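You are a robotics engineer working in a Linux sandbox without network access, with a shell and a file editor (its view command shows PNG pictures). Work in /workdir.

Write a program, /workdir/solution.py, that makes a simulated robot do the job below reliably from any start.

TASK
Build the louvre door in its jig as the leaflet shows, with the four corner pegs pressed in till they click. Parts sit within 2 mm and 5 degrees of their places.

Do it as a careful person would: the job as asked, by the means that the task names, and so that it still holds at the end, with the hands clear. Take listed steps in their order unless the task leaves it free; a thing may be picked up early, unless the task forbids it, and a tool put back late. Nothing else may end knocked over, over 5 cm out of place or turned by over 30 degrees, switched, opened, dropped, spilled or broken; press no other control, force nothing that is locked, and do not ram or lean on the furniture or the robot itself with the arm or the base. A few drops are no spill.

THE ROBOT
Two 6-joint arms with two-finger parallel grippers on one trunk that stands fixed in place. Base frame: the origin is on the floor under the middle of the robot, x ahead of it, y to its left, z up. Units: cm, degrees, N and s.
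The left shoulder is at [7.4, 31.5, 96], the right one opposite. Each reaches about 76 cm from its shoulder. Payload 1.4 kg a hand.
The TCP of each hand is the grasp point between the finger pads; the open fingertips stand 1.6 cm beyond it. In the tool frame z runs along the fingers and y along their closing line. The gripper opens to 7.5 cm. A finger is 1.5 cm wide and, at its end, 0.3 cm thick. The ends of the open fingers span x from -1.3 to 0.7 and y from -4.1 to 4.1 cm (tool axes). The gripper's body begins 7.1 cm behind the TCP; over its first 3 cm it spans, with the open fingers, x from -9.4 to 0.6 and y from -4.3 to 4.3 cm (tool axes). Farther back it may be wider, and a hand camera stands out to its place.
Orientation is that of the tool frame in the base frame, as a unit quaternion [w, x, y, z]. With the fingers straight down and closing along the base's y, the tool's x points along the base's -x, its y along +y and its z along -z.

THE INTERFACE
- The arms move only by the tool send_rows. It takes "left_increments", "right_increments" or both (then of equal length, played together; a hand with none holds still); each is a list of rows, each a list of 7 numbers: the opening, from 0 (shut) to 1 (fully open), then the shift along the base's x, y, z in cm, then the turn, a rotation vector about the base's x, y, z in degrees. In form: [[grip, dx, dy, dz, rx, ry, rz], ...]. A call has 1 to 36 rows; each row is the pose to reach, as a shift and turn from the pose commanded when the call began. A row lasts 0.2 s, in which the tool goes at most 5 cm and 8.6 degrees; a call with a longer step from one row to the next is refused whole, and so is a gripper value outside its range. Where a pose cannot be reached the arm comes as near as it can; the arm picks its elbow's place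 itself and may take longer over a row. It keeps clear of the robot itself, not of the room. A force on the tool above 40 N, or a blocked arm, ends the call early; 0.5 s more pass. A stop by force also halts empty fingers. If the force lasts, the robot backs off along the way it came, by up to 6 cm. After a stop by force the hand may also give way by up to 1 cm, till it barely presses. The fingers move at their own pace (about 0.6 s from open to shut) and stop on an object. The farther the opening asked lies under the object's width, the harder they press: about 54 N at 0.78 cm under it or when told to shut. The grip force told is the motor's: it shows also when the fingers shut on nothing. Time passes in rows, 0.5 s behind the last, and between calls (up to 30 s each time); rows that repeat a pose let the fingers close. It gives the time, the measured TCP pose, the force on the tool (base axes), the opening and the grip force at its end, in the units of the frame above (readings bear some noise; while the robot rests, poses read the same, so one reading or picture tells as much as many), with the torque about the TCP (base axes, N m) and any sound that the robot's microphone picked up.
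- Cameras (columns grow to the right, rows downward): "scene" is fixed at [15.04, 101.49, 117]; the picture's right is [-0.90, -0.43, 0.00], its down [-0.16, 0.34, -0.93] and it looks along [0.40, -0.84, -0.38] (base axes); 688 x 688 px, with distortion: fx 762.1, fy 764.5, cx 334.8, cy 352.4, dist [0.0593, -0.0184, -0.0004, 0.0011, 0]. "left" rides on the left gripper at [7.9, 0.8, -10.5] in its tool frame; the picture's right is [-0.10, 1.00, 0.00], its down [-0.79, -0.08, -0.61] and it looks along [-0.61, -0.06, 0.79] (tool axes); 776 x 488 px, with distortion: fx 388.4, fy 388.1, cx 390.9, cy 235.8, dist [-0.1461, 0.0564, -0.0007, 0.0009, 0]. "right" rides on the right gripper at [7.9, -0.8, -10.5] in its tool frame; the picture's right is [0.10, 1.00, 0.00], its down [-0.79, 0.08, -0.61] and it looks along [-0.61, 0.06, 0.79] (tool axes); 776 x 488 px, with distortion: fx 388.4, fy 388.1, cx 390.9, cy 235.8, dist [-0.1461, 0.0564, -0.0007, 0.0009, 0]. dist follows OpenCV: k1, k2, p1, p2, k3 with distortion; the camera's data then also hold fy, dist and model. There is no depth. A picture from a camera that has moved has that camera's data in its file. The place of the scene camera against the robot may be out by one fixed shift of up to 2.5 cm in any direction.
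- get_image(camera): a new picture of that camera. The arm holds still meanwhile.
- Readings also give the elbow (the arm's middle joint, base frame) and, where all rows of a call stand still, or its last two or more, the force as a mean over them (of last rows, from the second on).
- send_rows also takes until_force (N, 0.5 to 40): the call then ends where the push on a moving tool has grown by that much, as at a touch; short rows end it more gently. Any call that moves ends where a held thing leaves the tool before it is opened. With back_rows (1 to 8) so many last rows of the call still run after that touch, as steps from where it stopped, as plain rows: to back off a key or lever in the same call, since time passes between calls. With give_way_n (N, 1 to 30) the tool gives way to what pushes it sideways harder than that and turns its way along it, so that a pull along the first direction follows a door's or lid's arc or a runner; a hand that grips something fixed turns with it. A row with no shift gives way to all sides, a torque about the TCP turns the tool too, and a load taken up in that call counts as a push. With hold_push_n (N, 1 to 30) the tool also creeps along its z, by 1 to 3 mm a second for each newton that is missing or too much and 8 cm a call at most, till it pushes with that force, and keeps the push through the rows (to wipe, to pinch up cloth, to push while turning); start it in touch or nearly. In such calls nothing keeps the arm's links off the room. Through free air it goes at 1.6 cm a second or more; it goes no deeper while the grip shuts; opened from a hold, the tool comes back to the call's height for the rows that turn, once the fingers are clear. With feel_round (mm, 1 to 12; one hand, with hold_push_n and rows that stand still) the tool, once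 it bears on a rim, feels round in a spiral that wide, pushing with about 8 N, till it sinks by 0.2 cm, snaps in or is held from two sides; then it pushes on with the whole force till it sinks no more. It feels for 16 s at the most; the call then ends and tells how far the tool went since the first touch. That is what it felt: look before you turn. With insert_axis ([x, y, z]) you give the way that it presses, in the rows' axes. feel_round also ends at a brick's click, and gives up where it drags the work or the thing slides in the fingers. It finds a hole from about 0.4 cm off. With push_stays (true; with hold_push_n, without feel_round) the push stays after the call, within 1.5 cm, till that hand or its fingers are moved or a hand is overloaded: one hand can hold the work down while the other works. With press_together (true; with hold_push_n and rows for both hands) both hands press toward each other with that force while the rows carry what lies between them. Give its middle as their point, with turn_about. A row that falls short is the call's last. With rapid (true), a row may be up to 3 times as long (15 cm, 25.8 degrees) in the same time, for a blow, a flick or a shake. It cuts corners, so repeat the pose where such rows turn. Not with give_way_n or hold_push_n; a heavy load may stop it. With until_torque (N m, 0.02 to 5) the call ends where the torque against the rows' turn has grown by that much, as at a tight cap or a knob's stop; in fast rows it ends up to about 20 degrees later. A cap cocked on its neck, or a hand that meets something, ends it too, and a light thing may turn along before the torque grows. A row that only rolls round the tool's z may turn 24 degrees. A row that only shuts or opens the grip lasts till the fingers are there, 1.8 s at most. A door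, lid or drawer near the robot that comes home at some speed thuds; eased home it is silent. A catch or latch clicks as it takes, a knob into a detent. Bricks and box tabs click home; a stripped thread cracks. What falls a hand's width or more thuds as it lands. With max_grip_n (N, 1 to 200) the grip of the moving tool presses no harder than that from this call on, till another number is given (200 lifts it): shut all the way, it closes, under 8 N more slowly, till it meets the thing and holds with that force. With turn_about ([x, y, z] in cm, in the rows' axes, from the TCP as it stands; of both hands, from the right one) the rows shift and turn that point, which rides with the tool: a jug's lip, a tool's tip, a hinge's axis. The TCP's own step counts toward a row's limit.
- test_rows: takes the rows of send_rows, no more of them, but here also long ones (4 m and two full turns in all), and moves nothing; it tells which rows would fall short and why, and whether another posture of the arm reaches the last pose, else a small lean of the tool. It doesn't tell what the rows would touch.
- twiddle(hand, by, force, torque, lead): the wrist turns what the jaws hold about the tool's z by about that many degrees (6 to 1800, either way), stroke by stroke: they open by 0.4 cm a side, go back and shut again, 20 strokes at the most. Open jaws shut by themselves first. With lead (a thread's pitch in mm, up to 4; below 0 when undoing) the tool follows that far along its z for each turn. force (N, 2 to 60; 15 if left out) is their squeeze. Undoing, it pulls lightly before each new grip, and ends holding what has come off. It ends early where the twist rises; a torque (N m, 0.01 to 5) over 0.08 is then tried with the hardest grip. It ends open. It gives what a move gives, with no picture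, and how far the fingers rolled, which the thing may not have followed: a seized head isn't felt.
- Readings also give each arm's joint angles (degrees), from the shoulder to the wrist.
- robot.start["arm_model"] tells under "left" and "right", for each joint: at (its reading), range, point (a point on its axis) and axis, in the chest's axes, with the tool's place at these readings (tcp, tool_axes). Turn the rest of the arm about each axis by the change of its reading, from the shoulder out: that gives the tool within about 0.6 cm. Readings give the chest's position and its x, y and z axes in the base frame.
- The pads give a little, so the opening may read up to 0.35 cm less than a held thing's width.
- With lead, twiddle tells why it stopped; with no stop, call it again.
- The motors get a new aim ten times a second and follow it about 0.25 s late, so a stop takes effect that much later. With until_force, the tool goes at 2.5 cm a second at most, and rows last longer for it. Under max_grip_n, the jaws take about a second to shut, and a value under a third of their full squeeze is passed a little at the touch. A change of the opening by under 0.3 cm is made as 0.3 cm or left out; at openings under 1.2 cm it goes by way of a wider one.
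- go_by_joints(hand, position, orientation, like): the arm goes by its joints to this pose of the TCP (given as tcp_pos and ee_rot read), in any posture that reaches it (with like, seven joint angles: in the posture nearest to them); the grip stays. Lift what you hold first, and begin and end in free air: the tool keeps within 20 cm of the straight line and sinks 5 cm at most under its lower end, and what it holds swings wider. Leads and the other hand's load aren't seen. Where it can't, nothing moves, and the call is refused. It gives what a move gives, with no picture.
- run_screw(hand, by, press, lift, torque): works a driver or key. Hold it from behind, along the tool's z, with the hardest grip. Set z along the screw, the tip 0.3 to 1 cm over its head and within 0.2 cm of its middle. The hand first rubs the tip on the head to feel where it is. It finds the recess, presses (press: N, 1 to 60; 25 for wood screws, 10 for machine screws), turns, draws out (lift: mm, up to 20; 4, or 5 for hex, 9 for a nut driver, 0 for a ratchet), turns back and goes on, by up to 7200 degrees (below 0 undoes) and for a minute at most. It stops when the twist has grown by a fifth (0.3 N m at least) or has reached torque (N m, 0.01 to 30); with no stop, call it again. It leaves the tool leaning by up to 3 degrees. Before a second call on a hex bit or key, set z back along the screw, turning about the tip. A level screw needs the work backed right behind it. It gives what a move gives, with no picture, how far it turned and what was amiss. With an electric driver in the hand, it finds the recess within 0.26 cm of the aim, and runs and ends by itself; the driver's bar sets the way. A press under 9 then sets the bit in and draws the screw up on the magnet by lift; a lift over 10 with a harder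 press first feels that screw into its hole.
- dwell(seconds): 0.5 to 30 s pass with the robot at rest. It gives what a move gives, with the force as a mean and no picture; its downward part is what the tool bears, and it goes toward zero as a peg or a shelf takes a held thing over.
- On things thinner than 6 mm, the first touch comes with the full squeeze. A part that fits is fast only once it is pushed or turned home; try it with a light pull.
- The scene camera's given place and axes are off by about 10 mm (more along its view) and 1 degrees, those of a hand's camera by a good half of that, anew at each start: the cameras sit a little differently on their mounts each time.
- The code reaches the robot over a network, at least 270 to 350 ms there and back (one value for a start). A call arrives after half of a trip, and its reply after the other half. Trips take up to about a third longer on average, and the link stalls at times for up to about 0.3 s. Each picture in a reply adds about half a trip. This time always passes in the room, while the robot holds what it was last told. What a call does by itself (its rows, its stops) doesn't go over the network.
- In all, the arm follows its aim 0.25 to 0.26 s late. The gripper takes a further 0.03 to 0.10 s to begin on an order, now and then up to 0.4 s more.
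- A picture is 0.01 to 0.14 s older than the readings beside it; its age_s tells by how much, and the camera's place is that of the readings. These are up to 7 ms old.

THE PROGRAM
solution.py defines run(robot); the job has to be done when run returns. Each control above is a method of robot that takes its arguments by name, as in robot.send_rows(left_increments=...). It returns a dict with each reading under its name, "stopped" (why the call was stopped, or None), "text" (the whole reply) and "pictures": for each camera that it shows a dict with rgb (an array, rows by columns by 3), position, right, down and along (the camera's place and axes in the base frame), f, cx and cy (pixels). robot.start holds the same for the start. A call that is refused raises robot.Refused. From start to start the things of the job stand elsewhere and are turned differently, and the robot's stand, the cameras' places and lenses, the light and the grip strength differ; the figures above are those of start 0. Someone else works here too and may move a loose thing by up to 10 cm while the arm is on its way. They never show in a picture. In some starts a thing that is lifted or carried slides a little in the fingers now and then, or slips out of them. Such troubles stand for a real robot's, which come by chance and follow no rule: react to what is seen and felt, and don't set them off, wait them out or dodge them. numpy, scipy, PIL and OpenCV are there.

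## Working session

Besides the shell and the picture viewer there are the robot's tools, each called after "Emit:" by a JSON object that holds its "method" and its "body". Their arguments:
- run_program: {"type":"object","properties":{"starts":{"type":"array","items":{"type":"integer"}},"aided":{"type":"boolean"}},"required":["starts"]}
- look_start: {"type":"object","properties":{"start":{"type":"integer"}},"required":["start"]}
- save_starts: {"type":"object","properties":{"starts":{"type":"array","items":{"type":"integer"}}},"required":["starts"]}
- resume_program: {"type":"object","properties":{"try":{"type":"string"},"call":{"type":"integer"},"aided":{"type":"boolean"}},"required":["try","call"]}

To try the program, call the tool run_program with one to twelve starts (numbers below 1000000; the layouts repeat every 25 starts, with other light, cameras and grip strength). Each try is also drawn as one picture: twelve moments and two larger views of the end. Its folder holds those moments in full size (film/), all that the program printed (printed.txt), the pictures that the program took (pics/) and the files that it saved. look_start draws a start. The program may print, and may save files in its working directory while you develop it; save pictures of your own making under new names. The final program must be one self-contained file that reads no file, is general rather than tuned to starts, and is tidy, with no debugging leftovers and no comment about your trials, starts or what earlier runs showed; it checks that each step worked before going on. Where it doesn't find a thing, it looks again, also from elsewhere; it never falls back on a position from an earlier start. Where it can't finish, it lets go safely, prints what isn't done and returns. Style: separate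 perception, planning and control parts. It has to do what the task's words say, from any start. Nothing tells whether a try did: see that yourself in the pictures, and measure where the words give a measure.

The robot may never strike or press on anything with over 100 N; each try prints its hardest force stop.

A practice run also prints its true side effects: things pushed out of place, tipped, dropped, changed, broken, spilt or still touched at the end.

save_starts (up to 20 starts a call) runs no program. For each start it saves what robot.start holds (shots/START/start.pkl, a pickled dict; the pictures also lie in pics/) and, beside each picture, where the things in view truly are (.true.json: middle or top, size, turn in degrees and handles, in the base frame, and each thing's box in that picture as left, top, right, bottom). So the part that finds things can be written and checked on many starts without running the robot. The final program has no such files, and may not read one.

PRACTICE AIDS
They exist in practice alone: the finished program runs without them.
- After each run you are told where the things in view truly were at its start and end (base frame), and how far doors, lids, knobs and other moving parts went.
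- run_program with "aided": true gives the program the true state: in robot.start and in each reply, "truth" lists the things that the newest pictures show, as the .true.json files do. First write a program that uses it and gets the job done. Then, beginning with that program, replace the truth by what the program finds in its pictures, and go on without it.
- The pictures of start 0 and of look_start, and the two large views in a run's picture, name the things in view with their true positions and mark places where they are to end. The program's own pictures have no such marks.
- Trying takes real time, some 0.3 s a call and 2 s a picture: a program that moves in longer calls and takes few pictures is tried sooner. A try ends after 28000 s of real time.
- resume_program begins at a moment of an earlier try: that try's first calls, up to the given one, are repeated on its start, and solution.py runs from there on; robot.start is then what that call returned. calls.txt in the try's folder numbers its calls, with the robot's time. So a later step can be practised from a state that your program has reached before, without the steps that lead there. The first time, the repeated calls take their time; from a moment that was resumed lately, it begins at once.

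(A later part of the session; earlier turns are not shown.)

```bash
cd /workdir; cat src/f_planning.py
```

```text
# ======================================================================================
# Planning: clearances, routes, viewpoints
# ======================================================================================

HOVER, DRAW_BACK = 4.5, 10.0
FINGERTIPS = shift(z=FINGER_TIP)
UNDER_CHEST = CHEST + CHEST.moved(shift(z=-4.5))


def pointing(yaw=0.0, pitch=0.0, roll=0.0):
    """Fingers down with the camera on the -x side; a positive pitch lowers the camera's side."""
    return turn(z=yaw) @ turn(x=roll) @ turn(y=180 - pitch)


@functools.cache
def gripper_cloud(opening):
    """Balls that cover the gripper, its camera and the wrist: x, y, z and radius, in the tool frame."""
    balls = []
    along, rear, thick = np.array(FINGER_SECTIONS)[::-1].T
    for z in (1.6, 1.1, 0.6, 0.0, -0.6, -1.2, -2, -3, -4, -5, -6.1):
        back, out = np.interp(z, along, rear), np.interp(z, along, thick)
        balls += [(x, side * (opening / 2 + y), z, 0.05 * (FINGER_TIP - z))
                  for x in np.linspace(back, FINGER_FRONT, 4) for y in (0, out) for side in BOTH]
    balls += [(x, y, z, 0.7) for x in (0.4, -3, -6, -9.2) for y in (-4.2, 0, 4.2) for z in (-7.2, -10)]
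    balls += [(-4.4, 0, -13, 3.6), (-4.4, 0, -17, 5.5), (1, 0, -12, 1.0), (4.5, 0, -11.5, 1.2), (8.3, 0, -11, 2.1)]
    return np.array(balls)


def gripper_blocks(opening):
    """Boxes that cover the gripper, its camera and the wrist, in the tool frame."""
    blocks = Blocks.box((-9.6, -4.8, -22), (1, 4.8, -6.1)) + Blocks.box((0, -2, -13.5), (10.5, 2, -9))
    along, rear, thick = np.array(FINGER_SECTIONS)[::-1].T
    for side, z in itertools.product(BOTH, np.arange(-6.1, 1, 1.1)):
        blocks += Blocks.box((np.interp(z, along, rear), side * opening / 2, z),
                             (FINGER_FRONT, side * (opening / 2 + np.interp(z, along, thick)), z + 1.1))
    return blocks


def clearance(tool, opening, obstacles, load=None):
    """The least gap between the obstacles and the gripper, or the points that it carries."""
    balls = gripper_cloud(round(opening, 1))
    if load is not None:
        balls = np.vstack([balls, np.c_[load, np.zeros(len(load))]])
    return (obstacles.near(tool[:3, 3], 26).distance(apply(tool, balls[:, :3])) - balls[:, 3]).min()


def working_gap(scene, hand, tool, opening, obstacles):
    """The clearance at a pose that is come to from above; the robot keeps off its chest by what its motors read."""
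    gap = clearance(tool, opening, obstacles)
    if gap > 0 and clearance(tool, opening, UNDER_CHEST) < 4:
        return min(gap, clearance(scene.calibration.as_read(hand, tool), opening, UNDER_CHEST) - 0.8)
    return gap


def joint_path(hand, stations, step=3.5, swing=6.0):
    """Tool poses, one to a row, that pass through these joint angles."""
    path = []
    for start, end in zip(stations, stations[1:]):
        probes = [forward(hand, joints) for joints in np.linspace(start, end, 7)]
        moves = np.array([to_twist(inverse(a) @ b) for a, b in zip(probes, probes[1:])])
        rows = 6 * max(np.linalg.norm(moves[:, :3], axis=1).max() / step,
                       np.linalg.norm(moves[:, 3:], axis=1).max() / swing)
        path += [forward(hand, joints) for joints in np.linspace(start, end, int(rows) + 2)[1:]]
    return path


def routes(hand, start, end):
    """Ways from one pose to another, from the shortest to the widest."""
    def raised(tool, height, inward):
        joints = backward(hand, shift(z=height) @ tool)
        joints += np.array([0, -1, 1, 0, 0, 0]) * (inward + max(0, 28 - joints[2]) / 2)
        return np.clip(joints, JOINT_LOW + 2, JOINT_HIGH - 2)

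    first, last = backward(hand, start), backward(hand, end)
    yield joint_path(hand, [first, last])
    for height, inward in ((2, 0), (4, 0), (7, 0), (5, 6), (10, 0), (10, 10), (14, 20)):
        yield joint_path(hand, [first, raised(start, height, inward), raised(end, height, inward), last])


def viewpoints(target, distance, yaw, pitch=0.0, roll=0.0):
    """Tool poses whose camera sees the target above the fingertips, from the wanted one outward."""
    options = sorted(itertools.product(range(0, -181, -15), BOTH, range(-30, 51, 5), (1, 0.85, 0.7, 1.2)),
                     key=lambda o: (o[0] / 35) ** 2 + ((o[2] - pitch) / 15) ** 2 + ((o[3] - 1) / 0.2) ** 2)
    for aside, side, dip, share in options:
        eye_line = shift(*(share * distance * rot(y=-22) @ (0, 0, -1) - (7.9, 0, -10.5)))
        yield pose(target) @ pointing(yaw + side * aside, dip, roll) @ eye_line


# ======================================================================================
# Planning: how to take a part so that it can be put where it is wanted
# ======================================================================================

@dataclasses.dataclass
class Plan:
    cost: float
    hand: str
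    part: Part
    held: np.ndarray        # the part's pose in the tool frame
    width: float
    opening: float
    roll: float             # of the fingers against the part, as they meet it
    target: np.ndarray = None  # the part's pose in the jig's frame; none if it is to be handed over
    seat: Seat = None       # none if the part is only to be laid down
    has_slid: bool = False

    @property
    def points(self):
        return apply(self.held, np.vstack([self.part.kind.corners, self.part.kind.shape.points[::3]]))


def rest_frames(part):
    """Frames in the part whose z points up and whose y crosses it, each with the half width and the half height."""
    length, width, depth = part.kind.size
    if part.kind is not PEG:
        quarter = max(range(4), key=lambda k: (part.pose @ turn(x=90 * k))[2, 2] + 0.3 * (k == 0))
        return [(part.pose @ turn(x=90 * quarter) @ end, *((depth, width) if quarter % 2 else (width, depth)))
                for end in END_FOR_END]
    if abs(part.pose[2, 0]) > 0.7:
        return [(pose(part.pose[:3, 3], rot(z=yaw)), width, length) for yaw in range(0, 360, 15)]
    lying = part.pose @ turn(x=np.degrees(np.arctan2(-part.pose[2, 1], part.pose[2, 2])))
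    return [(lying @ turn(z=yaw), length if yaw % 180 else width, depth) for yaw in range(0, 360, 90)]


def grip_choices(kind, width, height, for_seat):
    """The pitches, the slants (roll and yaw) and the shifts along the part with which it may be met.

    A slat or a peg may be met at a slant; it turns square to the fingers as they shut.
    A lying peg is stood up by taking it with the hand leaning one way, and leaning the hand the other way.
    """
    pitches, square = range(-40, 41, 5), [(0, 0)]
    if kind is not PEG:
        rolls = (0, 10, -10, 20, -20, 27, -27, 33, -33) if width < 0.4 else (0,)
        if kind is SLAT and width > 0.4:
            return () if for_seat else pitches, [(0, 0), (6, 0), (-6, 0)], (0, -1.5, -3, -6, -9, 1.2, 3.5)
        if kind is STRIP:  # keep off the blocks that it rests on, or the fingers would take the whole tray
            return pitches, square, (0, -1.5, -3, -4.5)
        return pitches, [(roll, 0) for roll in rolls], (0, -1.5, -3, -4.5, 1.2)
    if height > 1:
        return pitches, square, (0,)
    if for_seat:
        return (37, 41, 45) if width < 1 else (), square, (0.45,)
    if width > 1:
        return (*range(-30, 43, 6), 45, 48), [(0, 0), (0, 12), (0, -12)], (0,)
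    return pitches, list(itertools.product((0, 12, -12), (0, 25, -25))), (0, 0.8, -0.8)


def grips(part, seat):
    """Ways to take the part from above, for this seat or for none.

    Each entry is one pose of the part in the shut fingers, with its width and the ways to come by it: cost, tool pose, roll.
    """
    kind, for_seat = part.kind, seat is not None
    for frame, width, height in rest_frames(part):
        pitches, slants, changes = grip_choices(kind, width, height, for_seat)
        lowest = max(height - (seat or kind).grip_depth, 0.03 - height)
        ground = frame[2, 3] - height - (width * abs(frame[2, 1]) if kind is STRIP else 0)
        pivot = frame @ shift(z=0 if kind is PEG else (lowest + height) / 2)
        swings = np.array([pivot @ turn(z=yaw) @ turn(x=roll) @ inverse(pivot) for roll, yaw in slants])
        tips = np.array([(x, y * (width + 0.7), FINGER_TIP, 1) for x in (FINGER_FRONT, FINGER_REAR) for y in BOTH])
        lifts = (0, 0.2, 0.4) if kind is PEG and not for_seat and 0.15 < abs(part.pose[2, 0]) <= 0.7 else (0,)
        for pitch, change, lift in itertools.product(pitches, changes, lifts):
            corner = max(FINGER_FRONT * np.sin(np.radians(pitch)), FINGER_REAR * np.sin(np.radians(pitch)))
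            ahead = 0.85 * np.sin(np.radians(pitch)) if kind is PEG and width > 1 else -kind.grip_offset
            square = frame @ shift(ahead - change, 0, lowest + corner + lift) @ pointing(0, pitch) @ inverse(FINGERTIPS)
            tools = swings @ square
            tools[:, 2, 3] += np.maximum(0, ground + 0.03 - (tools[:, 2] @ tips.T).min(1))
            cost = ((pitch + 5) / 20) ** 2 + (change / min(1.5, kind.size[0] / 2.5)) ** 2 + 12 * lift
            if kind is PEG and width > 1:  # taken by its ends, a peg that leans on something tips up
                cost += 1 + (part.pose[2, 0] / 0.09) ** 2
            if kind is PEG and for_seat and height < 1:
                cost = (45 - pitch) / 8
            yield inverse(square) @ part.pose, 2 * width, cost + np.abs(slants) @ (1 / 4, 1 / 6), tools, np.array(slants)[:, 0]


def reach_costs(calibration, hand, tools):
    """The cost of working near the joints' limits at these poses and just above them."""
    room = np.minimum(calibration.room(hand, tools), calibration.room(hand, shift(z=3) @ tools))
    stretch = np.linalg.norm(tools[..., :3, 3] - arm_base(hand), axis=-1) / 300
    return np.where((room > 3) & (tools[..., 2, 2] < -0.5), (np.maximum(14 - room, 0) / 5) ** 2 + stretch, np.inf)


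def gap_cost(gap):
    return np.inf if gap < 0.02 else 8 * max(0, 0.45 - gap)


def picks(scene, part, hand, seat, obstacles):
    """For each pose of the part in the shut fingers, the best way to come by it; the plans have no target yet."""
    for hold, width, costs, tools, rolls in grips(part, seat):
        costs, best = costs + reach_costs(scene.calibration, hand, tools), None
        for failed in scene.failed_grips:
            costs += 4 * np.exp(-np.square((tools - failed) / (0.35, 0.35, 0.35, 3)).sum((1, 2)))
        for k in np.argsort(costs):
            if costs[k] >= (best.cost if best else np.inf):
                break
            gaps = [(working_gap(scene, hand, tools[k], width + 2 * margin, obstacles), margin) for margin in (0.7, 0.5, 0.3)]
            gap, margin = max(gaps, key=lambda entry: min(entry[0] + 0.1, entry[1]))
            if (cost := costs[k] + gap_cost(gap)) < (best.cost if best else np.inf):
                best = Plan(cost, hand, part, inverse(tools[k]) @ part.pose, width, width + 2 * margin, rolls[k])
        if best:
            yield best, hold


def best_delivery(scene, hand, options, targets, extras, seat, obstacles, limit=np.inf):
    """The best of these ways to take a part, with the best of these poses in the jig's frame to bring it to; or None."""
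    if not options:
        return None
    best, places = None, np.array(targets)[None] @ inverse(np.array([hold for _, hold in options]))[:, None]
    total = reach_costs(scene.calibration, hand, scene.jig @ places) / (2 if seat else 1)
    total += np.array([plan.cost for plan, _ in options])[:, None] + extras
    for k, t in np.transpose(np.unravel_index(np.argsort(total, None)[:3000], total.shape)):
        plan = options[k][0]
        if total[k, t] >= limit:
            break
        gap = working_gap(scene, hand, scene.jig @ places[k, t], plan.width + 0.6, obstacles)
        cost = total[k, t] + gap_cost(gap + 0.8 * (plan.part.kind is SLAT))
        if seat and cost < limit:
            cost += reach_costs(scene.calibration, hand, scene.jig @ seat.stations(places[k, t])[:2]).max()
        if cost < limit:
            best, limit = dataclasses.replace(plan, cost=cost, target=targets[t], seat=seat), cost
    return best


def best_plan(scene, part, targets, extras=0, seat=None, without=()):
    """The best way to move a part to one of these poses in the jig's frame with one grip, or None."""
    obstacles, best = scene.obstacles(part, *without), None
    for hand in HANDS:
        options = list(picks(scene, part, hand, seat, obstacles))
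        best = best_delivery(scene, hand, options, targets, extras, seat, obstacles, best.cost if best else np.inf) or best
    return best


def plan_to_seat(scene, part, seat, without=()):
    """The camera comes very low when a lying peg is taken for its seat; only over the jig is that known to be safe.

    A strip that leans on its dowels can be held by a corner only.
    """
    risk = 12 * (part.kind is PEG and not scene.over_jig(part.pose))
    risk += 10 * (part.kind is STRIP and tilt(part.pose) > 20)
    return best_plan(scene, part, seat.poses, risk, seat, without)


def meeting_costs(calibration, hand, tools):
    """The cost of meeting the other hand at these poses, from straight behind them and with the wrist on its own side."""
    room = np.minimum(calibration.room(hand, tools), calibration.room(hand, tools @ shift(z=-DRAW_BACK)))
    wrists = tools[:, :3, 3] - tools[:, :3, :3] @ WRIST_TO_TCP
    fine = (room > 6) & (wrists[:, 1] * SIDE[hand] > 7) & (wrists[:, 0] > 24) & (wrists[:, 2] > 92)
    return np.where(fine, (np.maximum(25 - room, 0) / 12) ** 2 + (1 + tools[:, 2, 2]) / 2, np.inf)


def plan_hand_over(scene, load, seat):
    """The other hand's plan to take a held part over in the air and bring it to this seat, or None."""
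    kind, taker, giver = load.part.kind, OTHER[load.hand], gripper_blocks(load.width + 1.6)
    places = np.tile(np.eye(4), (12000, 1, 1))
    places[:, :3, :3] = Rotation.random(len(places), random_state=0).as_matrix()
    places[:, :3, 3] = RANDOM.uniform((32, -5, 94), (44, 5, 100), (len(places), 3))
    giving = meeting_costs(scene.calibration, load.hand, places @ inverse(load.held))
    places, giving, options = places[giving < np.inf], giving[giving < np.inf], []
    for (grip, width, costs, _, _), same in itertools.product(grips(Part(kind, np.eye(4), None), seat), kind.symmetries[::2]):
        hold = grip @ same
        gap = min(clearance(load.held @ inverse(hold) @ shift(z=-back), width + 1.8, giver) for back in (0, 2, HOVER))
        if costs[0] < 5 and gap > 0.5 and len(places):
            total = costs[0] + giving + meeting_costs(scene.calibration, taker, places @ inverse(hold)) + max(0, 1.5 - gap)
            options.append((Plan(total.min(), taker, Part(kind, places[total.argmin()], None), hold, width, width + 1.8, 0), hold))
    return best_delivery(scene, taker, options, seat.poses, 0, seat, scene.obstacles(load.part))


def plans_by_hand_over(scene, part, seat):
    """Ways to take a part so that the other hand can take it over."""
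    for hand in HANDS:
        options = sorted(picks(scene, part, hand, None, scene.obstacles(part)), key=lambda option: option[0].cost)
        for plan, hold in options[:12:4]:
            if onward := plan_hand_over(scene, dataclasses.replace(plan, held=hold), seat):
                yield dataclasses.replace(plan, cost=plan.cost + onward.cost + 3)
                break


def spare_place(scene, load):
    """A handy place to put a part down: the first slot of the rack that is free, or where the first stile lay."""
    kind = load.part.kind
    if kind is SLAT:
        places = [place for place in scene.vacated[SLAT] if scene.loose().distance(place[None, :3, 3])[0] > 0.8][:1]
    else:
        first, (place, *_) = next(iter(scene.vacated.items()))
        places = [level(place, place[2, 3] - first.size[2] - kind.shape.points[:, 2].min()) @ shift(x) @ turn(z=yaw)
                  for x in (-5, 0, 5) for yaw in (0, 15, -15)]
    places = np.array([place @ same for place in places for same in kind.symmetries])
    return places[np.argmin(reach_costs(scene.calibration, load.hand, places @ inverse(load.held)))]


def resting_places(kind):
    """Where a part can be laid down on the jig's panel for a new grip."""
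    if kind is PEG:
        return [shift(x, y, PANEL + PegShape.RADIUS) @ turn(z=yaw)
                for x in (-6, -2, 2, 6) for y in (-3.5, 0, 3.5) for yaw in range(0, 180, 30)]
    if kind in (RAIL, LEFT_STILE, RIGHT_STILE):
        return [shift(x, y, PANEL + kind.size[2]) @ end
                for x in (0, 1.5, -1.5) for y in (0, 3.5, -3.5) for end in END_FOR_END[:3 - len(kind.symmetries)]]
    return []


def ways_on(scene, seat):
    """The poses in which a part for this seat can be laid down, and the cost of the way on from each of them."""
    kind, others = seat.kind, scene.known(seat.kind)
    obstacles, ways = scene.obstacles(*others), []
    for place in resting_places(kind):
        resting = Part(kind, scene.jig @ place, None)
        if obstacles.distance(apply(shift(z=0.5) @ resting.pose, kind.corners)).min() > 0.35 \
                and (plan := plan_to_seat(scene, resting, seat, others)):
            ways += [(place @ same, plan.cost + 1.2) for same in kind.symmetries]
    return zip(*ways) if ways else ((), ())


def plan_next(scene, seat):
    """The next move for this seat; a part that lies on the jig comes first, since it is in the way."""
    parts = scene.known(seat.kind)
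    return plan_move(scene, seat, [part for part in parts if scene.over_jig(part.pose)]) or plan_move(scene, seat, parts)


def plan_move(scene, seat, parts):
    """The cheapest move that brings one of these parts to this seat, or on its way there."""
    for pushed_aside in ((), parts) if seat.kind is PEG else ((),):
        plans = [plan for part in parts if (plan := plan_to_seat(scene, part, seat, pushed_aside))]
        if parts and min((plan.cost for plan in plans), default=np.inf) > (6 if seat.kind is PEG else 2):
            targets, onward = ways_on(scene, seat)
            plans += [plan for part in parts if targets and (plan := best_plan(scene, part, targets, onward, None, pushed_aside))]
        if seat.kind is not PEG and min((plan.cost for plan in plans), default=np.inf) > 9:
            plans += [plan for part in parts[:3] for plan in plans_by_hand_over(scene, part, seat)]
        if plans:
            return min(plans, key=lambda plan: plan.cost)
    return None


def centred(kind, held):
    """A part's pose in the tool frame once the fingers have shut on it."""
    across = max(held[:3, :3].T, key=lambda axis: abs(axis[1]))
    if kind is PEG and abs(held[1, 0]) < 0.7:
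        across = np.cross(held[:3, 0], np.cross((0, 1, 0), held[:3, 0]))
    swing = Rotation.align_vectors([(0, 1, 0)], [across * np.sign(across[1])])[0].as_matrix()
    square = shift(z=1) @ pose(matrix=swing) @ shift(z=-1) @ held
    return shift(y=-square[1, 3]) @ square


# ======================================================================================
# Planning: pressing, and shifting and turning the jig
# ======================================================================================

CORNER_WIDTH = 1.19
JIG_CORNERS = [shift(x * end, y * side, 0.2) @ turn(z=yaw)
               for x, y, yaw in ((15.19, 9.3, 90), (12.3, 12.19, 0)) for end in BOTH for side in BOTH]


def press_poses(scene, point):
    """Hands and tool poses in the jig's frame, best first, whose shut fingertips bear on this point of it."""
    options = list(itertools.product(range(0, 360, 15), range(0, 46, 5)))
    tools = np.array([shift(*point) @ pointing(yaw, pitch) @ inverse(FINGERTIPS) for yaw, pitch in options])
    costs = [((np.array(options)[:, 1] - 5) / 12) ** 2 + reach_costs(scene.calibration, hand, scene.jig @ tools)
             + reach_costs(scene.calibration, hand, shift(z=-4) @ scene.jig @ tools) for hand in HANDS]
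    obstacles = scene.obstacles()
    for h, k in np.transpose(np.unravel_index(np.argsort(costs, None), np.shape(costs))):
        if costs[h][k] < np.inf and working_gap(scene, HANDS[h], shift(z=2) @ scene.jig @ tools[k], 0, obstacles) > 1.2:
            yield HANDS[h], tools[k]


def jig_handles(scene):
    """Where the jig can be held: frames in it whose y crosses the handle at the fingertips, and the handle's width."""
    stiles, rails, _, _, strips = scene.steps
    handles = [(corner, CORNER_WIDTH) for corner in JIG_CORNERS[:4]]
    handles += [(seat.taken @ shift(x, 0, 0.2), 3.6) for seat in stiles if seat.taken is not None for x in (-7, 0)]
    handles += [(seat.taken @ shift(z=z), 3.6) for seat in rails if seat.taken is not None for z in (-0.3, 0.5)]
    return [(frame @ end, width) for frame, width in handles for end in END_FOR_END]


def working_place(scene, seat):
    """The nearest place for the jig at which the arms reach this seat, and it can't tip over the bench's edge."""
    (x, y), first_jig = scene.jig[:2, 3], scene.first_jig
    square = 90 * round(heading(scene.jig) / 90)
    y = y if square else np.clip(y, first_jig[1, 3] - 1.2, first_jig[1, 3] + 1.2)
    mat = max([first_jig[0, 3]] + [tray.pose[0, 3] for tray in scene.known(TRAY)])
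    nearest, farthest = max(36.7, mat - 14), min(39.8 + abs(y) / 3, 38 + 0.38 * abs(abs(y) - 9.7))
    if seat.kind in (SLAT, STRIP) or seat.kind is PEG and (scene.jig @ seat.pose)[0, 3] < x:
        nearest = max(nearest, mat - 9.5)
    if seat.kind in (SLAT, STRIP):
        nearest, farthest = max(nearest, 39.6 * (seat.kind is SLAT)), 44
    return shift(max(min(x, farthest), nearest), y, JIG_FLOOR) @ turn(z=square + np.clip(heading(scene.jig) - square, -4, 4))


def jig_miss(place, goal):
    corners = [(16 * end, 13 * side, 0) for end in BOTH for side in BOTH]
    return np.linalg.norm(apply(place, corners) - apply(goal, corners), axis=1).max()


def plan_haul(scene, goal, hands):
    """The stroke that brings the jig nearest to the goal: hand, tool pose in the jig's frame, opening, last tool pose; or None."""
    obstacles, strokes = scene.obstacles(), []
    for (frame, width), pitch, share in itertools.product(jig_handles(scene), (0, -15, 15, 30), (1, 0.55)):
        tool = frame @ shift(z=0.012 * abs(pitch)) @ pointing(0, pitch) @ inverse(FINGERTIPS)
        start, end = scene.jig @ tool, between(scene.jig, goal, share) @ tool
        lever, way = np.cross((0, 0, 1), (start - scene.jig)[:3, 3]), (end - start)[:3, 3]
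        slide = np.linalg.solve(np.eye(3) + np.outer(lever, lever) / 15 ** 2, way)
        yaw = np.degrees(lever @ slide / 15 ** 2)
        miss = jig_miss(shift(*slide) @ scene.jig @ turn(z=yaw), goal)
        strokes += [(miss + abs(pitch) / 40 - frame[2, 3] * (frame[2, 3] < 1.5) / 5
                     + reach_costs(scene.calibration, hand, np.array([start, end])).sum() / 3, hand, tool, width, end)
                    for hand in hands]
    for cost, hand, tool, width, end in sorted(strokes, key=lambda stroke: stroke[0]):
        for margin in (0.6, 0.25):
            if cost < np.inf and working_gap(scene, hand, scene.jig @ tool, width + 2 * margin, obstacles) > 0.05 \
                    and working_gap(scene, hand, end, width + 2 * margin, scene.fixtures) > 0.5:
                return hand, tool, width + 2 * margin, end
    return None


def carrying_grip(scene, hand, corner, way):
    """The cost and the tool's poses for holding this corner while the jig goes this way; it may swivel in the fingers."""
    paths, costs, obstacles = [], [], scene.fixtures + scene.loose()
    for end, first, last in itertools.product(END_FOR_END, (-15, 0, 10, 20), (-15, 0, 10, 20, 30)):
        paths.append(way @ [corner @ end @ shift(z=0.012 * abs(pitch)) @ pointing(0, pitch) @ inverse(FINGERTIPS)
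                            for pitch in np.linspace(first, last, len(way))])
        room = scene.calibration.room(hand, paths[-1]).min()
        costs.append((max(0, 18 - room) / 5) ** 2 + (abs(first) + abs(last - first)) / 15 if room > 3 else np.inf)
    for k in np.argsort(costs):
        if costs[k] < np.inf and all(working_gap(scene, hand, tool, CORNER_WIDTH + 1.2, obstacles) > 0.3 for tool in paths[k]):
            return costs[k], paths[k]
    return np.inf, None


def plan_turn(scene):
    """How both hands lift the jig by opposite corners and give it about a quarter turn toward the leaflet's view of it.

    Gives the poses of each hand's tool on the way, or None.
    """
    def free_round(place):
        return min(loose.distance(apply(place, JIG.points)).min(), 1.6)

    loose, best, least = scene.loose(), None, np.inf
    shares = np.r_[0, 0, 0, 0, np.linspace(0, 1, 22), 1, 1, 1, 1, 1]
    heights = np.r_[0, 1, 2.2, 3.6, 5 + 4 * np.sin(np.linspace(0, np.pi, 22)), 3.6, 2.5, 1.5, 0.5, 0]
    squares = (90, -90) if abs(heading(scene.jig)) > 135 else (0,)
    for square, askew, x in itertools.product(squares, (0, 6, -6, 13, -13, 20, -20), (41, 40, 39)):
        end = max((shift(x, scene.first_jig[1, 3] + y, JIG_FLOOR) @ turn(z=square + askew)
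                   for y in sorted(np.arange(-4, 4.1, 0.5), key=abs)), key=free_round)
        way = np.array([shift(z=height) @ between(scene.jig, end, share) for share, height in zip(shares, heights)])
        for corner in JIG_CORNERS:
            if (way @ corner - way)[:, 1, 3].min() > 2:
                costs, paths = zip(*(carrying_grip(scene, hand, half @ corner, way) for hand, half in zip(HANDS, END_FOR_END)))
                if (cost := sum(costs) + abs(askew) / 8 + 2 * (41 - x) + 10 * (1.6 - free_round(end))) < least:
                    best, least = dict(zip(HANDS, paths)), cost
                    LOG("   turn", square + askew, end[:2, 3], round(free_round(end), 1), corner[:2, 3], np.array(costs), [path[[0, -1], 2, 2] for path in paths])  # dev
    return best
```

```bash
cd /workdir; cat src/h_control.py src/i_scout.py
```

```text
# ======================================================================================
# Control: one arm with its gripper and camera
# ======================================================================================

FULL_OPENING, NARROW = 7.5, 1.3
FLEX = 0.08  # cm per N by which the arm bends without its motors reading it
JOINT_LAG = np.array([0.1, 0.33, 0.15, 0.2, 0.2, 0.1])


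def send(moves, **options):
    """One call for one arm or for both in step, each with its poses as read; gives the number of rows, or 0 if any fell short."""
    robot, aims = next(iter(moves)).robot, {arm: arm.aim for arm in moves}
    rows = {f"{arm.hand}_increments": arm.rows(readings) for arm, readings in moves.items()}
    try:
        reply = robot.send_rows(**rows, **options)
    except robot.Refused as refusal:
        for arm in moves:
            arm.aim = aims[arm]
        raise Trouble(f"a move was refused: {refusal}") from refusal
    fell_short = reply["stopped"] or any("out of reach" in key for key in reply)
    for arm in moves:
        arm.note(reply)
        if fell_short:
            arm.aim, arm.lead = arm.reading, np.zeros(6)
    return 0 if fell_short else min(map(len, rows.values()))


class Arm:
    """Moves are given as true poses of the tool; the calibration turns them into what the motors read."""

    def __init__(self, robot, hand, calibration):
        self.robot, self.hand, self.calibration = robot, hand, calibration
        self.note(robot.start)
        self.aim, self.lead, self.opening = self.reading, np.zeros(6), self.width
        self.given_mount = inverse(self.reading) @ picture_pose(robot.start["pictures"][hand])
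        self.mount = self.given_mount

    def note(self, reply):
        w, x, y, z = reply[f"{self.hand}_ee_rot"]
        self.reading = pose(reply[f"{self.hand}_tcp_pos"], Rotation.from_quat([x, y, z, w]).as_matrix())
        self.width, self.force, self.reply = reply[f"{self.hand}_gripper_width"], reply[f"{self.hand}_contact_force"], reply

    @property
    def tool(self):
        return self.calibration.truly(self.hand, self.reading)

    def as_read(self, tool):
        return self.calibration.as_read(self.hand, tool)

    def reaches(self, tool, room=2.0):
        return joint_room(backward(self.hand, self.as_read(tool))) > room

    def rows(self, readings):
        """Rows for as many of these poses as one call takes; each joint is led by what friction holds it back."""
        def led(reading):
            joints = backward(self.hand, reading)
            return forward(self.hand, joints + self.lead) @ inverse(forward(self.hand, joints)) @ reading

        start, rows = led(self.aim), []
        for reading in readings[:36]:
            if np.linalg.norm(rotvec(reading[:3, :3] @ start[:3, :3].T)) > 125:
                break
            change = backward(self.hand, reading) - backward(self.hand, self.aim)
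            self.aim, self.lead = reading, np.clip(self.lead + 2 * change, -JOINT_LAG, JOINT_LAG)
            at = led(reading)
            rows.append(np.r_[self.opening / FULL_OPENING, at[:3, 3] - start[:3, 3], rotvec(at[:3, :3] @ start[:3, :3].T)])
        return np.round(rows, 4).tolist()

    def play(self, readings, **options):
        """Send these poses as rows; tells whether they all ran."""
        while readings:
            if not (count := send({self: readings}, **options)):
                return False
            readings = readings[count:]
        return True

    def trace(self, tools, step=2.0, **options):
        """Go through these poses in straight lines."""
        return self.play(self.bridge(map(self.as_read, tools), step), **options)

    def move(self, tool, step=2.0, **options):
        return self.trace([tool], step, **options)

    def miss(self, tool, points):
        return np.linalg.norm(apply(self.tool, points) - apply(tool, points), axis=1).max()

    def settle(self, tool, points=((0, 0, FINGER_TIP),), tolerance=0.12, tries=4):
        """In free air: correct the aim until these points of the tool are where they should be."""
        for _ in range(tries):
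            if self.miss(tool, points) < tolerance:
                break
            self.aim = between(self.aim, self.reading, 0.65)
            self.move(tool)

    def push(self, tool, force):
        """Aim so far beyond this pose that the fingertips, held there, push with this force."""
        reading = self.as_read(tool)
        joints = backward(self.hand, reading)
        aim = forward(self.hand, joints + give(self.hand, joints, force)) @ inverse(forward(self.hand, joints)) @ reading
        return self.play(self.bridge([aim], 0.6))

    def touch_down(self, tool):
        """Lower the tool to this pose and on, till it bears on something; tells how much lower that lay."""
        for depth in (0.45, 0.85, 1.25):
            self.move(shift(z=-depth) @ tool, step=0.5)
            sunk = tool[2, 3] - self.tool[2, 3]
            if sunk < depth - 0.22:
                break
        return max(0.0, sunk - 0.3)

    def haul(self, end):
        """Drag what the fingers hold to this pose, with up to 20 N; tells whether it was held back by more."""
        start = wanted = here = self.tool
        way, force = (end - start)[:3, 3], np.zeros(3)
        length = np.linalg.norm(way)
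        for _ in range(int(length) + 16):
            here = shift(*-FLEX * force) @ self.tool
            gone = (here - start)[:3, 3] @ way / length
            force += 1.5 * (wanted - here)[:3, 3]
            LOG("   haul", round(gone, 1), force, (wanted - here)[:3, 3], self.force)  # dev
            wanted = between(start, end, np.clip((gone + 1.2) / length, 0, 1))
            if gone > length - 0.25 or np.linalg.norm(force) > 20 or not self.push(shift(*FLEX * force) @ wanted, force):
                break
        self.move(here, step=1.0)
        return np.linalg.norm(force) > 20

    def press(self, tool):
        """Bear down from this pose ever harder, following what gives way; tells whether it clicked."""
        wanted, force = tool, 0.0
        for _ in range(24):
            force = max(0.0, force + 6 * min(0.55, self.tool[2, 3] - wanted[2, 3]))
            wanted = shift(z=self.tool[2, 3] - 0.55 - tool[2, 3]) @ tool
            moved = self.push(wanted, -force * UP)
            LOG("   press", round(force, 1), apply(self.tool, (0, 0, 1.6)) - apply(tool, (0, 0, 1.6)), self.force)  # dev
            if "snap" in self.reply.get("heard", ""):
                return True
            if not moved or force > 42 or self.force[2] > 32 or np.linalg.norm((self.tool - tool)[:2] @ FINGERTIPS[:, 3]) > 1.6:
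                break
        return False

    def holds(self, width):
        """Whether the shut fingers have something of this width between them; the pads give a little."""
        return abs(self.width - width + 0.12) < 0.3

    def grip(self, opening, **options):
        self.opening = opening
        self.play([self.aim], **options)

    def travel(self, tool, obstacles, load, opening):
        """Go by the shortest free way to a pose (a little lower, if need be), carrying these points or else with this opening."""
        def gap(reading, width=max(self.width, opening)):
            return min(clearance(self.calibration.truly(self.hand, reading), width, obstacles, load), clearance(reading, width, CHEST))

        ends = [self.as_read(shift(z=-drop) @ tool) for drop in (0, 0.8, 1.6, 2.4)]
        end = next((end for end in ends if joint_room(backward(self.hand, end)) > 0.5 and (end is ends[0] or gap(end) > 0.3)), ends[0])
        needed, tried = min(1.2, gap(self.aim) - 0.1, gap(end) - 0.1), []
        for path in routes(self.hand, self.aim, end):
            tried.append((min(map(gap, path)), path))
            if tried[-1][0] > needed:
                break
        least, path = max(tried, key=lambda entry: entry[0])
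        if least < min(needed, 0):
            raise Trouble("no free way for the arm")
        rows = self.bridge(path + [end])
        if load is None:  # the fingers close up only once nothing is between them
            hemmed_in = list(itertools.takewhile(lambda row: gap(row, opening) < 0.5, [self.aim, *rows[:-1]]))
            if opening < self.width - 0.3 and hemmed_in and self.play(rows[:len(hemmed_in)]):
                rows = rows[len(hemmed_in):]
            self.opening = opening
        if not self.play(rows):
            if load is not None or "left the tool" not in str(self.reply["stopped"]):
                self.back_off()
                raise Trouble("the arm was stopped on its way")
            self.travel(tool, obstacles, load, opening)

    def back_off(self):
        """Move a little toward where the arm has most room."""
        out = (self.tool[:3, 3] - arm_base(self.hand)) * (1, 1, 0)
        out *= np.sign(32 - np.linalg.norm(out)) / np.linalg.norm(out)
        return any(self.move(shift(*way) @ self.tool) for way in (3 * out + 2.5 * UP, 4 * out, 3 * UP))

    def bridge(self, path, step=4.3):
        """The same path with rows put in where a step is too long."""
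        rows = [self.aim]
        for reading in path:
            move = to_twist(inverse(rows[-1]) @ reading)
            count = int(max(np.linalg.norm(move[:3]) / step, np.linalg.norm(move[3:]) / min(6.8, 3 * step))) + 1
            rows += [between(rows[-1], reading, row / count) for row in range(1, count + 1)]
        return rows[1:]

    def look(self):
        picture = self.robot.get_image(camera=self.hand)["pictures"][self.hand]
        self.reading = picture_pose(picture) @ inverse(self.given_mount)
        return View(picture, self.tool, self.mount, self.width, self.hand, self.reading)

    def find_camera(self, pictures):
        """Find where the camera truly sits from the fingers in these pictures, each given with its opening."""
        prior = carry_spread(spread(0.3, 0.3, 0.8, 0.35, 0.35, 0.35), self.given_mount)
        place, cov = np.eye(4), prior
        for picture, opening in pictures:
            fit = locate(View(picture, np.eye(4), self.given_mount), finger_shape(self.hand, opening), place, cov, searches=4)
            if fit.share > 0.6:
                place, cov = fit.pose, fit.cov
        self.mount = inverse(place) @ self.given_mount
        return cov is not prior


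# ======================================================================================
# Control: both arms, and looking round with them
# ======================================================================================

class Rig:
    """The two arms over the bench; only one of them works at a time."""

    def __init__(self, robot):
        self.scene = Scene(Calibration())
        self.arms = {hand: Arm(robot, hand, self.scene.calibration) for hand in HANDS}
        self.busy = set(HANDS)

    def carried(self, hand):
        load = self.scene.load
        return load.points if load and load.hand == hand else None

    def can_go(self, hand, tool, opening=NARROW):
        return joint_room(backward(hand, tool)) > 0 and self.arms[hand].reaches(tool) \
            and working_gap(self.scene, hand, tool, opening, self.scene.obstacles()) > 0

    def go(self, hand, tool, opening=NARROW):
        """Bring a hand to this pose, with the other one out of the way."""
        self.park(OTHER[hand])
        self.busy.add(hand)
        self.arms[hand].travel(tool, self.scene.obstacles(), self.carried(hand), opening)
        return self.arms[hand]

    def join(self, hand, tool, opening, others=None):
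        """Bring an empty hand to this pose while the other one stays where it is."""
        other = self.arms[OTHER[hand]]
        obstacles = self.scene.obstacles() + gripper_blocks(other.width).moved(other.tool) + (others or Blocks())
        self.busy.add(hand)
        self.arms[hand].travel(tool, obstacles, None, opening)

    def park(self, hand):
        if hand in self.busy:
            tool = shift(26, 48 * SIDE[hand], 96) @ pointing(20 * SIDE[hand], 10)
            self.arms[hand].travel(tool, self.scene.obstacles(), self.carried(hand), NARROW)
            self.busy.remove(hand)

    def look_at(self, hand, target, distance, yaw, pitch=0.0, roll=0.0, unlike=()):
        """A picture of the target from about this distance and side, and from elsewhere than these other pictures."""
        arm, obstacles = self.arms[hand], self.scene.obstacles()
        for tool in viewpoints(target, distance, yaw, pitch, roll):
            eye = (tool @ arm.mount)[:3, 3]
            if tool[2, 3] > 81 and all(np.linalg.norm(view.camera[:3, 3] - eye) > 4 for view in unlike) \
                    and self.can_go(hand, tool) and not CHEST.hide(np.array([target]), eye, slack=-1.5)[0] \
                    and clearance(tool, NARROW, obstacles, self.carried(hand)) > 2.5:
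                return self.go(hand, tool).look()
        raise Trouble("no place to look from")


# How each kind of part is laid out for the job: the kinds that look alike, their rolls, the heights of their tops.
LAID_OUT = {
    "right": [((RAIL, LEFT_STILE, RIGHT_STILE), (0,), (77.7, 76.8)), ((TRAY,), (0,), (75.9,))],
    "left": [((STRIP,), (0, 180, 40, -40), (76.9, 76, 75)), ((SLAT,), (0,), (77.7,))],
}
# Where to look for them: the place from the jig, the distance, yaw and pitch.
STATIONS = {
    "right": ((-15, -22, 34, 0), (0, -22, 34, 0), (14, -22, 34, 0, 10), (14, -45, 34, 0, 10),
              (0, -45, 34, 0), (-15, -45, 34, 0), (0, -36, 32, 80), (0, -22, 28, 80, 10)),
    "left": ((-10, 32, 34, 0), (6, 32, 34, 0), (0, 44, 32, -80), (0, 25, 30, -80)),
}


PEG_STATIONS = ((-15, -27, 26, 0), (-4, -27, 26, 0), (7, -27, 26, 0), (17, -27, 26, 0, 10), (17, -48, 26, 0, 10),
                (7, -48, 26, 0), (-4, -48, 26, 0), (-15, -48, 26, 0), (-14, -40, 26, 80), (-14, -24, 26, 80))


class Scout:
    """Finds things by looking round with the hands' cameras."""

    def __init__(self, rig):
        self.rig, self.scene = rig, rig.scene
        self.lost_at = {}

    def calibrate(self):
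        """Find the cameras on the hands, the jig, and the errors of both arms."""
        for hand, arm in self.rig.arms.items():
            wide = (arm.robot.start["pictures"][hand], arm.width)
            self.rig.park(hand)
            arm.find_camera([wide, (arm.look().picture, arm.width)])
        self.find_jig()
        self.scene.mark_out()
        for hand in ("right", "left"):
            side = SIDE[hand]
            for x, y, distance, yaw, pitch, roll in ((-4, 0, 30, -25, 10, 0), (-5, 4, 27, -90, 10, -20), (4, 4, 25, -85, 20, 30),
                                                     (-3, 0, 26, 10, 30, 0), (-8, 6, 24, 40, -5, 0)):
                target = self.scene.jig[:3, 3] + (x, y * side, 0)
                view = self.rig.look_at(hand, target, distance, yaw * side, pitch, roll * side)
                jig = self.scene.sight_jig(view)
                if jig is None:
                    self.find_jig(hand)
                else:
                    self.scene.weigh_corners(view, jig)
        if self.scene.red_at_foot < 0:
            self.scene.calibration.state[-1] += 180
        self.scene.first_jig = self.scene.jig

    def find_jig(self, hand=None):
        """Look for the jig from high up: with this hand where it last was, then all over the bench's middle."""
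        places = [(hand, *self.scene.jig[:2, 3] - (3, 0))] if hand else []
        for by, x, y in places + [("right", 44, 2), ("left", 40, 10), ("right", 32, -10), ("left", 52, 20), ("right", 52, -15)]:
            view = self.rig.look_at(by, (x, y, JIG_FLOOR), 36, -25 * SIDE[by], 5)
            if self.scene.find_jig(view, [self.scene.jig] if hand else []) is not None:
                return
        raise Trouble("the jig was not found")

    def sight_jig(self, view, least_share=0.5):
        """The jig's pose as this picture shows it; if it isn't there, it is looked for and the step has to begin anew."""
        jig = self.scene.sight_jig(view, least_share)
        if jig is None:
            self.find_jig(view.hand)
            raise Trouble("the jig had to be found anew")
        return jig

    def pictures(self, hand, stations):
        views = []
        for x, y, *how in stations:
            with contextlib.suppress(Trouble):
                views.append(self.rig.look_at(hand, (x, y, 76), *how, unlike=views))
        return views

    def overview(self, hand, stations):
        """Pictures from these stations round the jig, kept off the robot's chest."""
        x0, y0 = self.scene.first_jig[:2, 3]
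        return self.pictures(hand, [(max(x0 + x, 26 if abs(how[1]) < 45 else 20), y0 + y, *how) for x, y, *how in stations])

    def survey(self, hand):
        """Note the parts that lie on this hand's side of the jig."""
        views = self.overview(hand, STATIONS[hand])
        for kinds, rolls, heights in LAID_OUT[hand]:
            self.scene.discover(views, kinds, rolls, heights)

    def survey_pegs(self):
        """Pegs are small and have the bench's colour: look from low down."""
        views = self.overview("right", PEG_STATIONS)
        self.confirm("right", PEG, self.scene.candidates(views, (PEG,), (0,), (75.4,)))

    def confirm(self, hand, kind, guesses):
        """Look closely at the likeliest of these readings of missing parts; notes and gives those that are borne out."""
        scene, checked, likely, sure, found = self.scene, [], [], [], []
        for guess in scene.best_of(guesses):
            if len(sure) >= scene.missing(kind) or len(checked) >= scene.missing(kind) + 4:
                break
            near = any(guess.overlaps(part) or np.linalg.norm((guess.pose - part.pose)[:2, 3]) < 1.5 * (kind is PEG) for part in checked)
            if guess.looks and guess.merit > -8 and not near:
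                across = heading(guess.pose) % 180 - 90
                stations = [(19, yaw * SIDE[hand], pitch) for yaw, pitch in ((15, -5), (-70, 15))] if kind is PEG else \
                    [(27, across + yaw, pitch) for yaw, pitch in ((25, -10), (-25, 10))]
                close = self.pictures(hand, [(*guess.pose[:2, 3], *how) for how in stations])
                checked.append(part := scene.reconsider(guess, close))
                firm = guess.share > kind.least_share + 0.11 and guess.merit > 40
                if part.share > kind.least_share + (-0.03 if firm else 0.1):
                    likely.append(part)
                if part.share > 0.72 and part.looks > 1 and not any(map(part.overlaps, sure + scene.parts)):
                    sure.append(part)
                LOG("   close", kind.name, guess.pose[:3, 3], round(guess.share, 2), round(guess.merit), "->", checked[-1].pose[:3, 3], checked[-1].pose[:3, 0], round(checked[-1].share, 2), round(checked[-1].merit), [v.number for v in close])  # dev
        for part in scene.best_of(likely):
            scene.add(part)
            found.append(part)
        return found

    def survey_anew(self, kind):
        """Forget where the loose parts of this kind were seen, and look for them again."""
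        self.scene.parts = [part for part in self.scene.parts if part.kind is not kind]
        if kind is PEG:
            self.survey_pegs()
        else:
            self.survey("left" if kind in (SLAT, STRIP) else "right")
        if kind in self.lost_at and not self.scene.known(kind):
            self.search(kind, self.lost_at[kind])

    def search(self, kind, near):
        """Look for a part of this kind round the place where it last was; it may lie in any way, on anything."""
        x, y = self.lost_at[kind] = near[:2]
        hand = HANDS[int(y < 0)]
        for stations in (((0, 0, 30, 0), (0, 0, 28, -70 * SIDE[hand], 10), (0, 0, 24, -30 * SIDE[hand], 15)),
                         ((-9, 9, 30, 0), (9, 9, 30, 0), (9, -9, 30, 0), (-9, -9, 30, 0), (0, 0, 36, 20 * SIDE[hand]))):
            views = self.pictures(hand, [(x + dx, y + dy, *how) for dx, dy, *how in stations])
            if found := self.confirm(hand, kind, self.scene.strays(views, kind)):
                for part in found:
                    part.sought = True
                return
```

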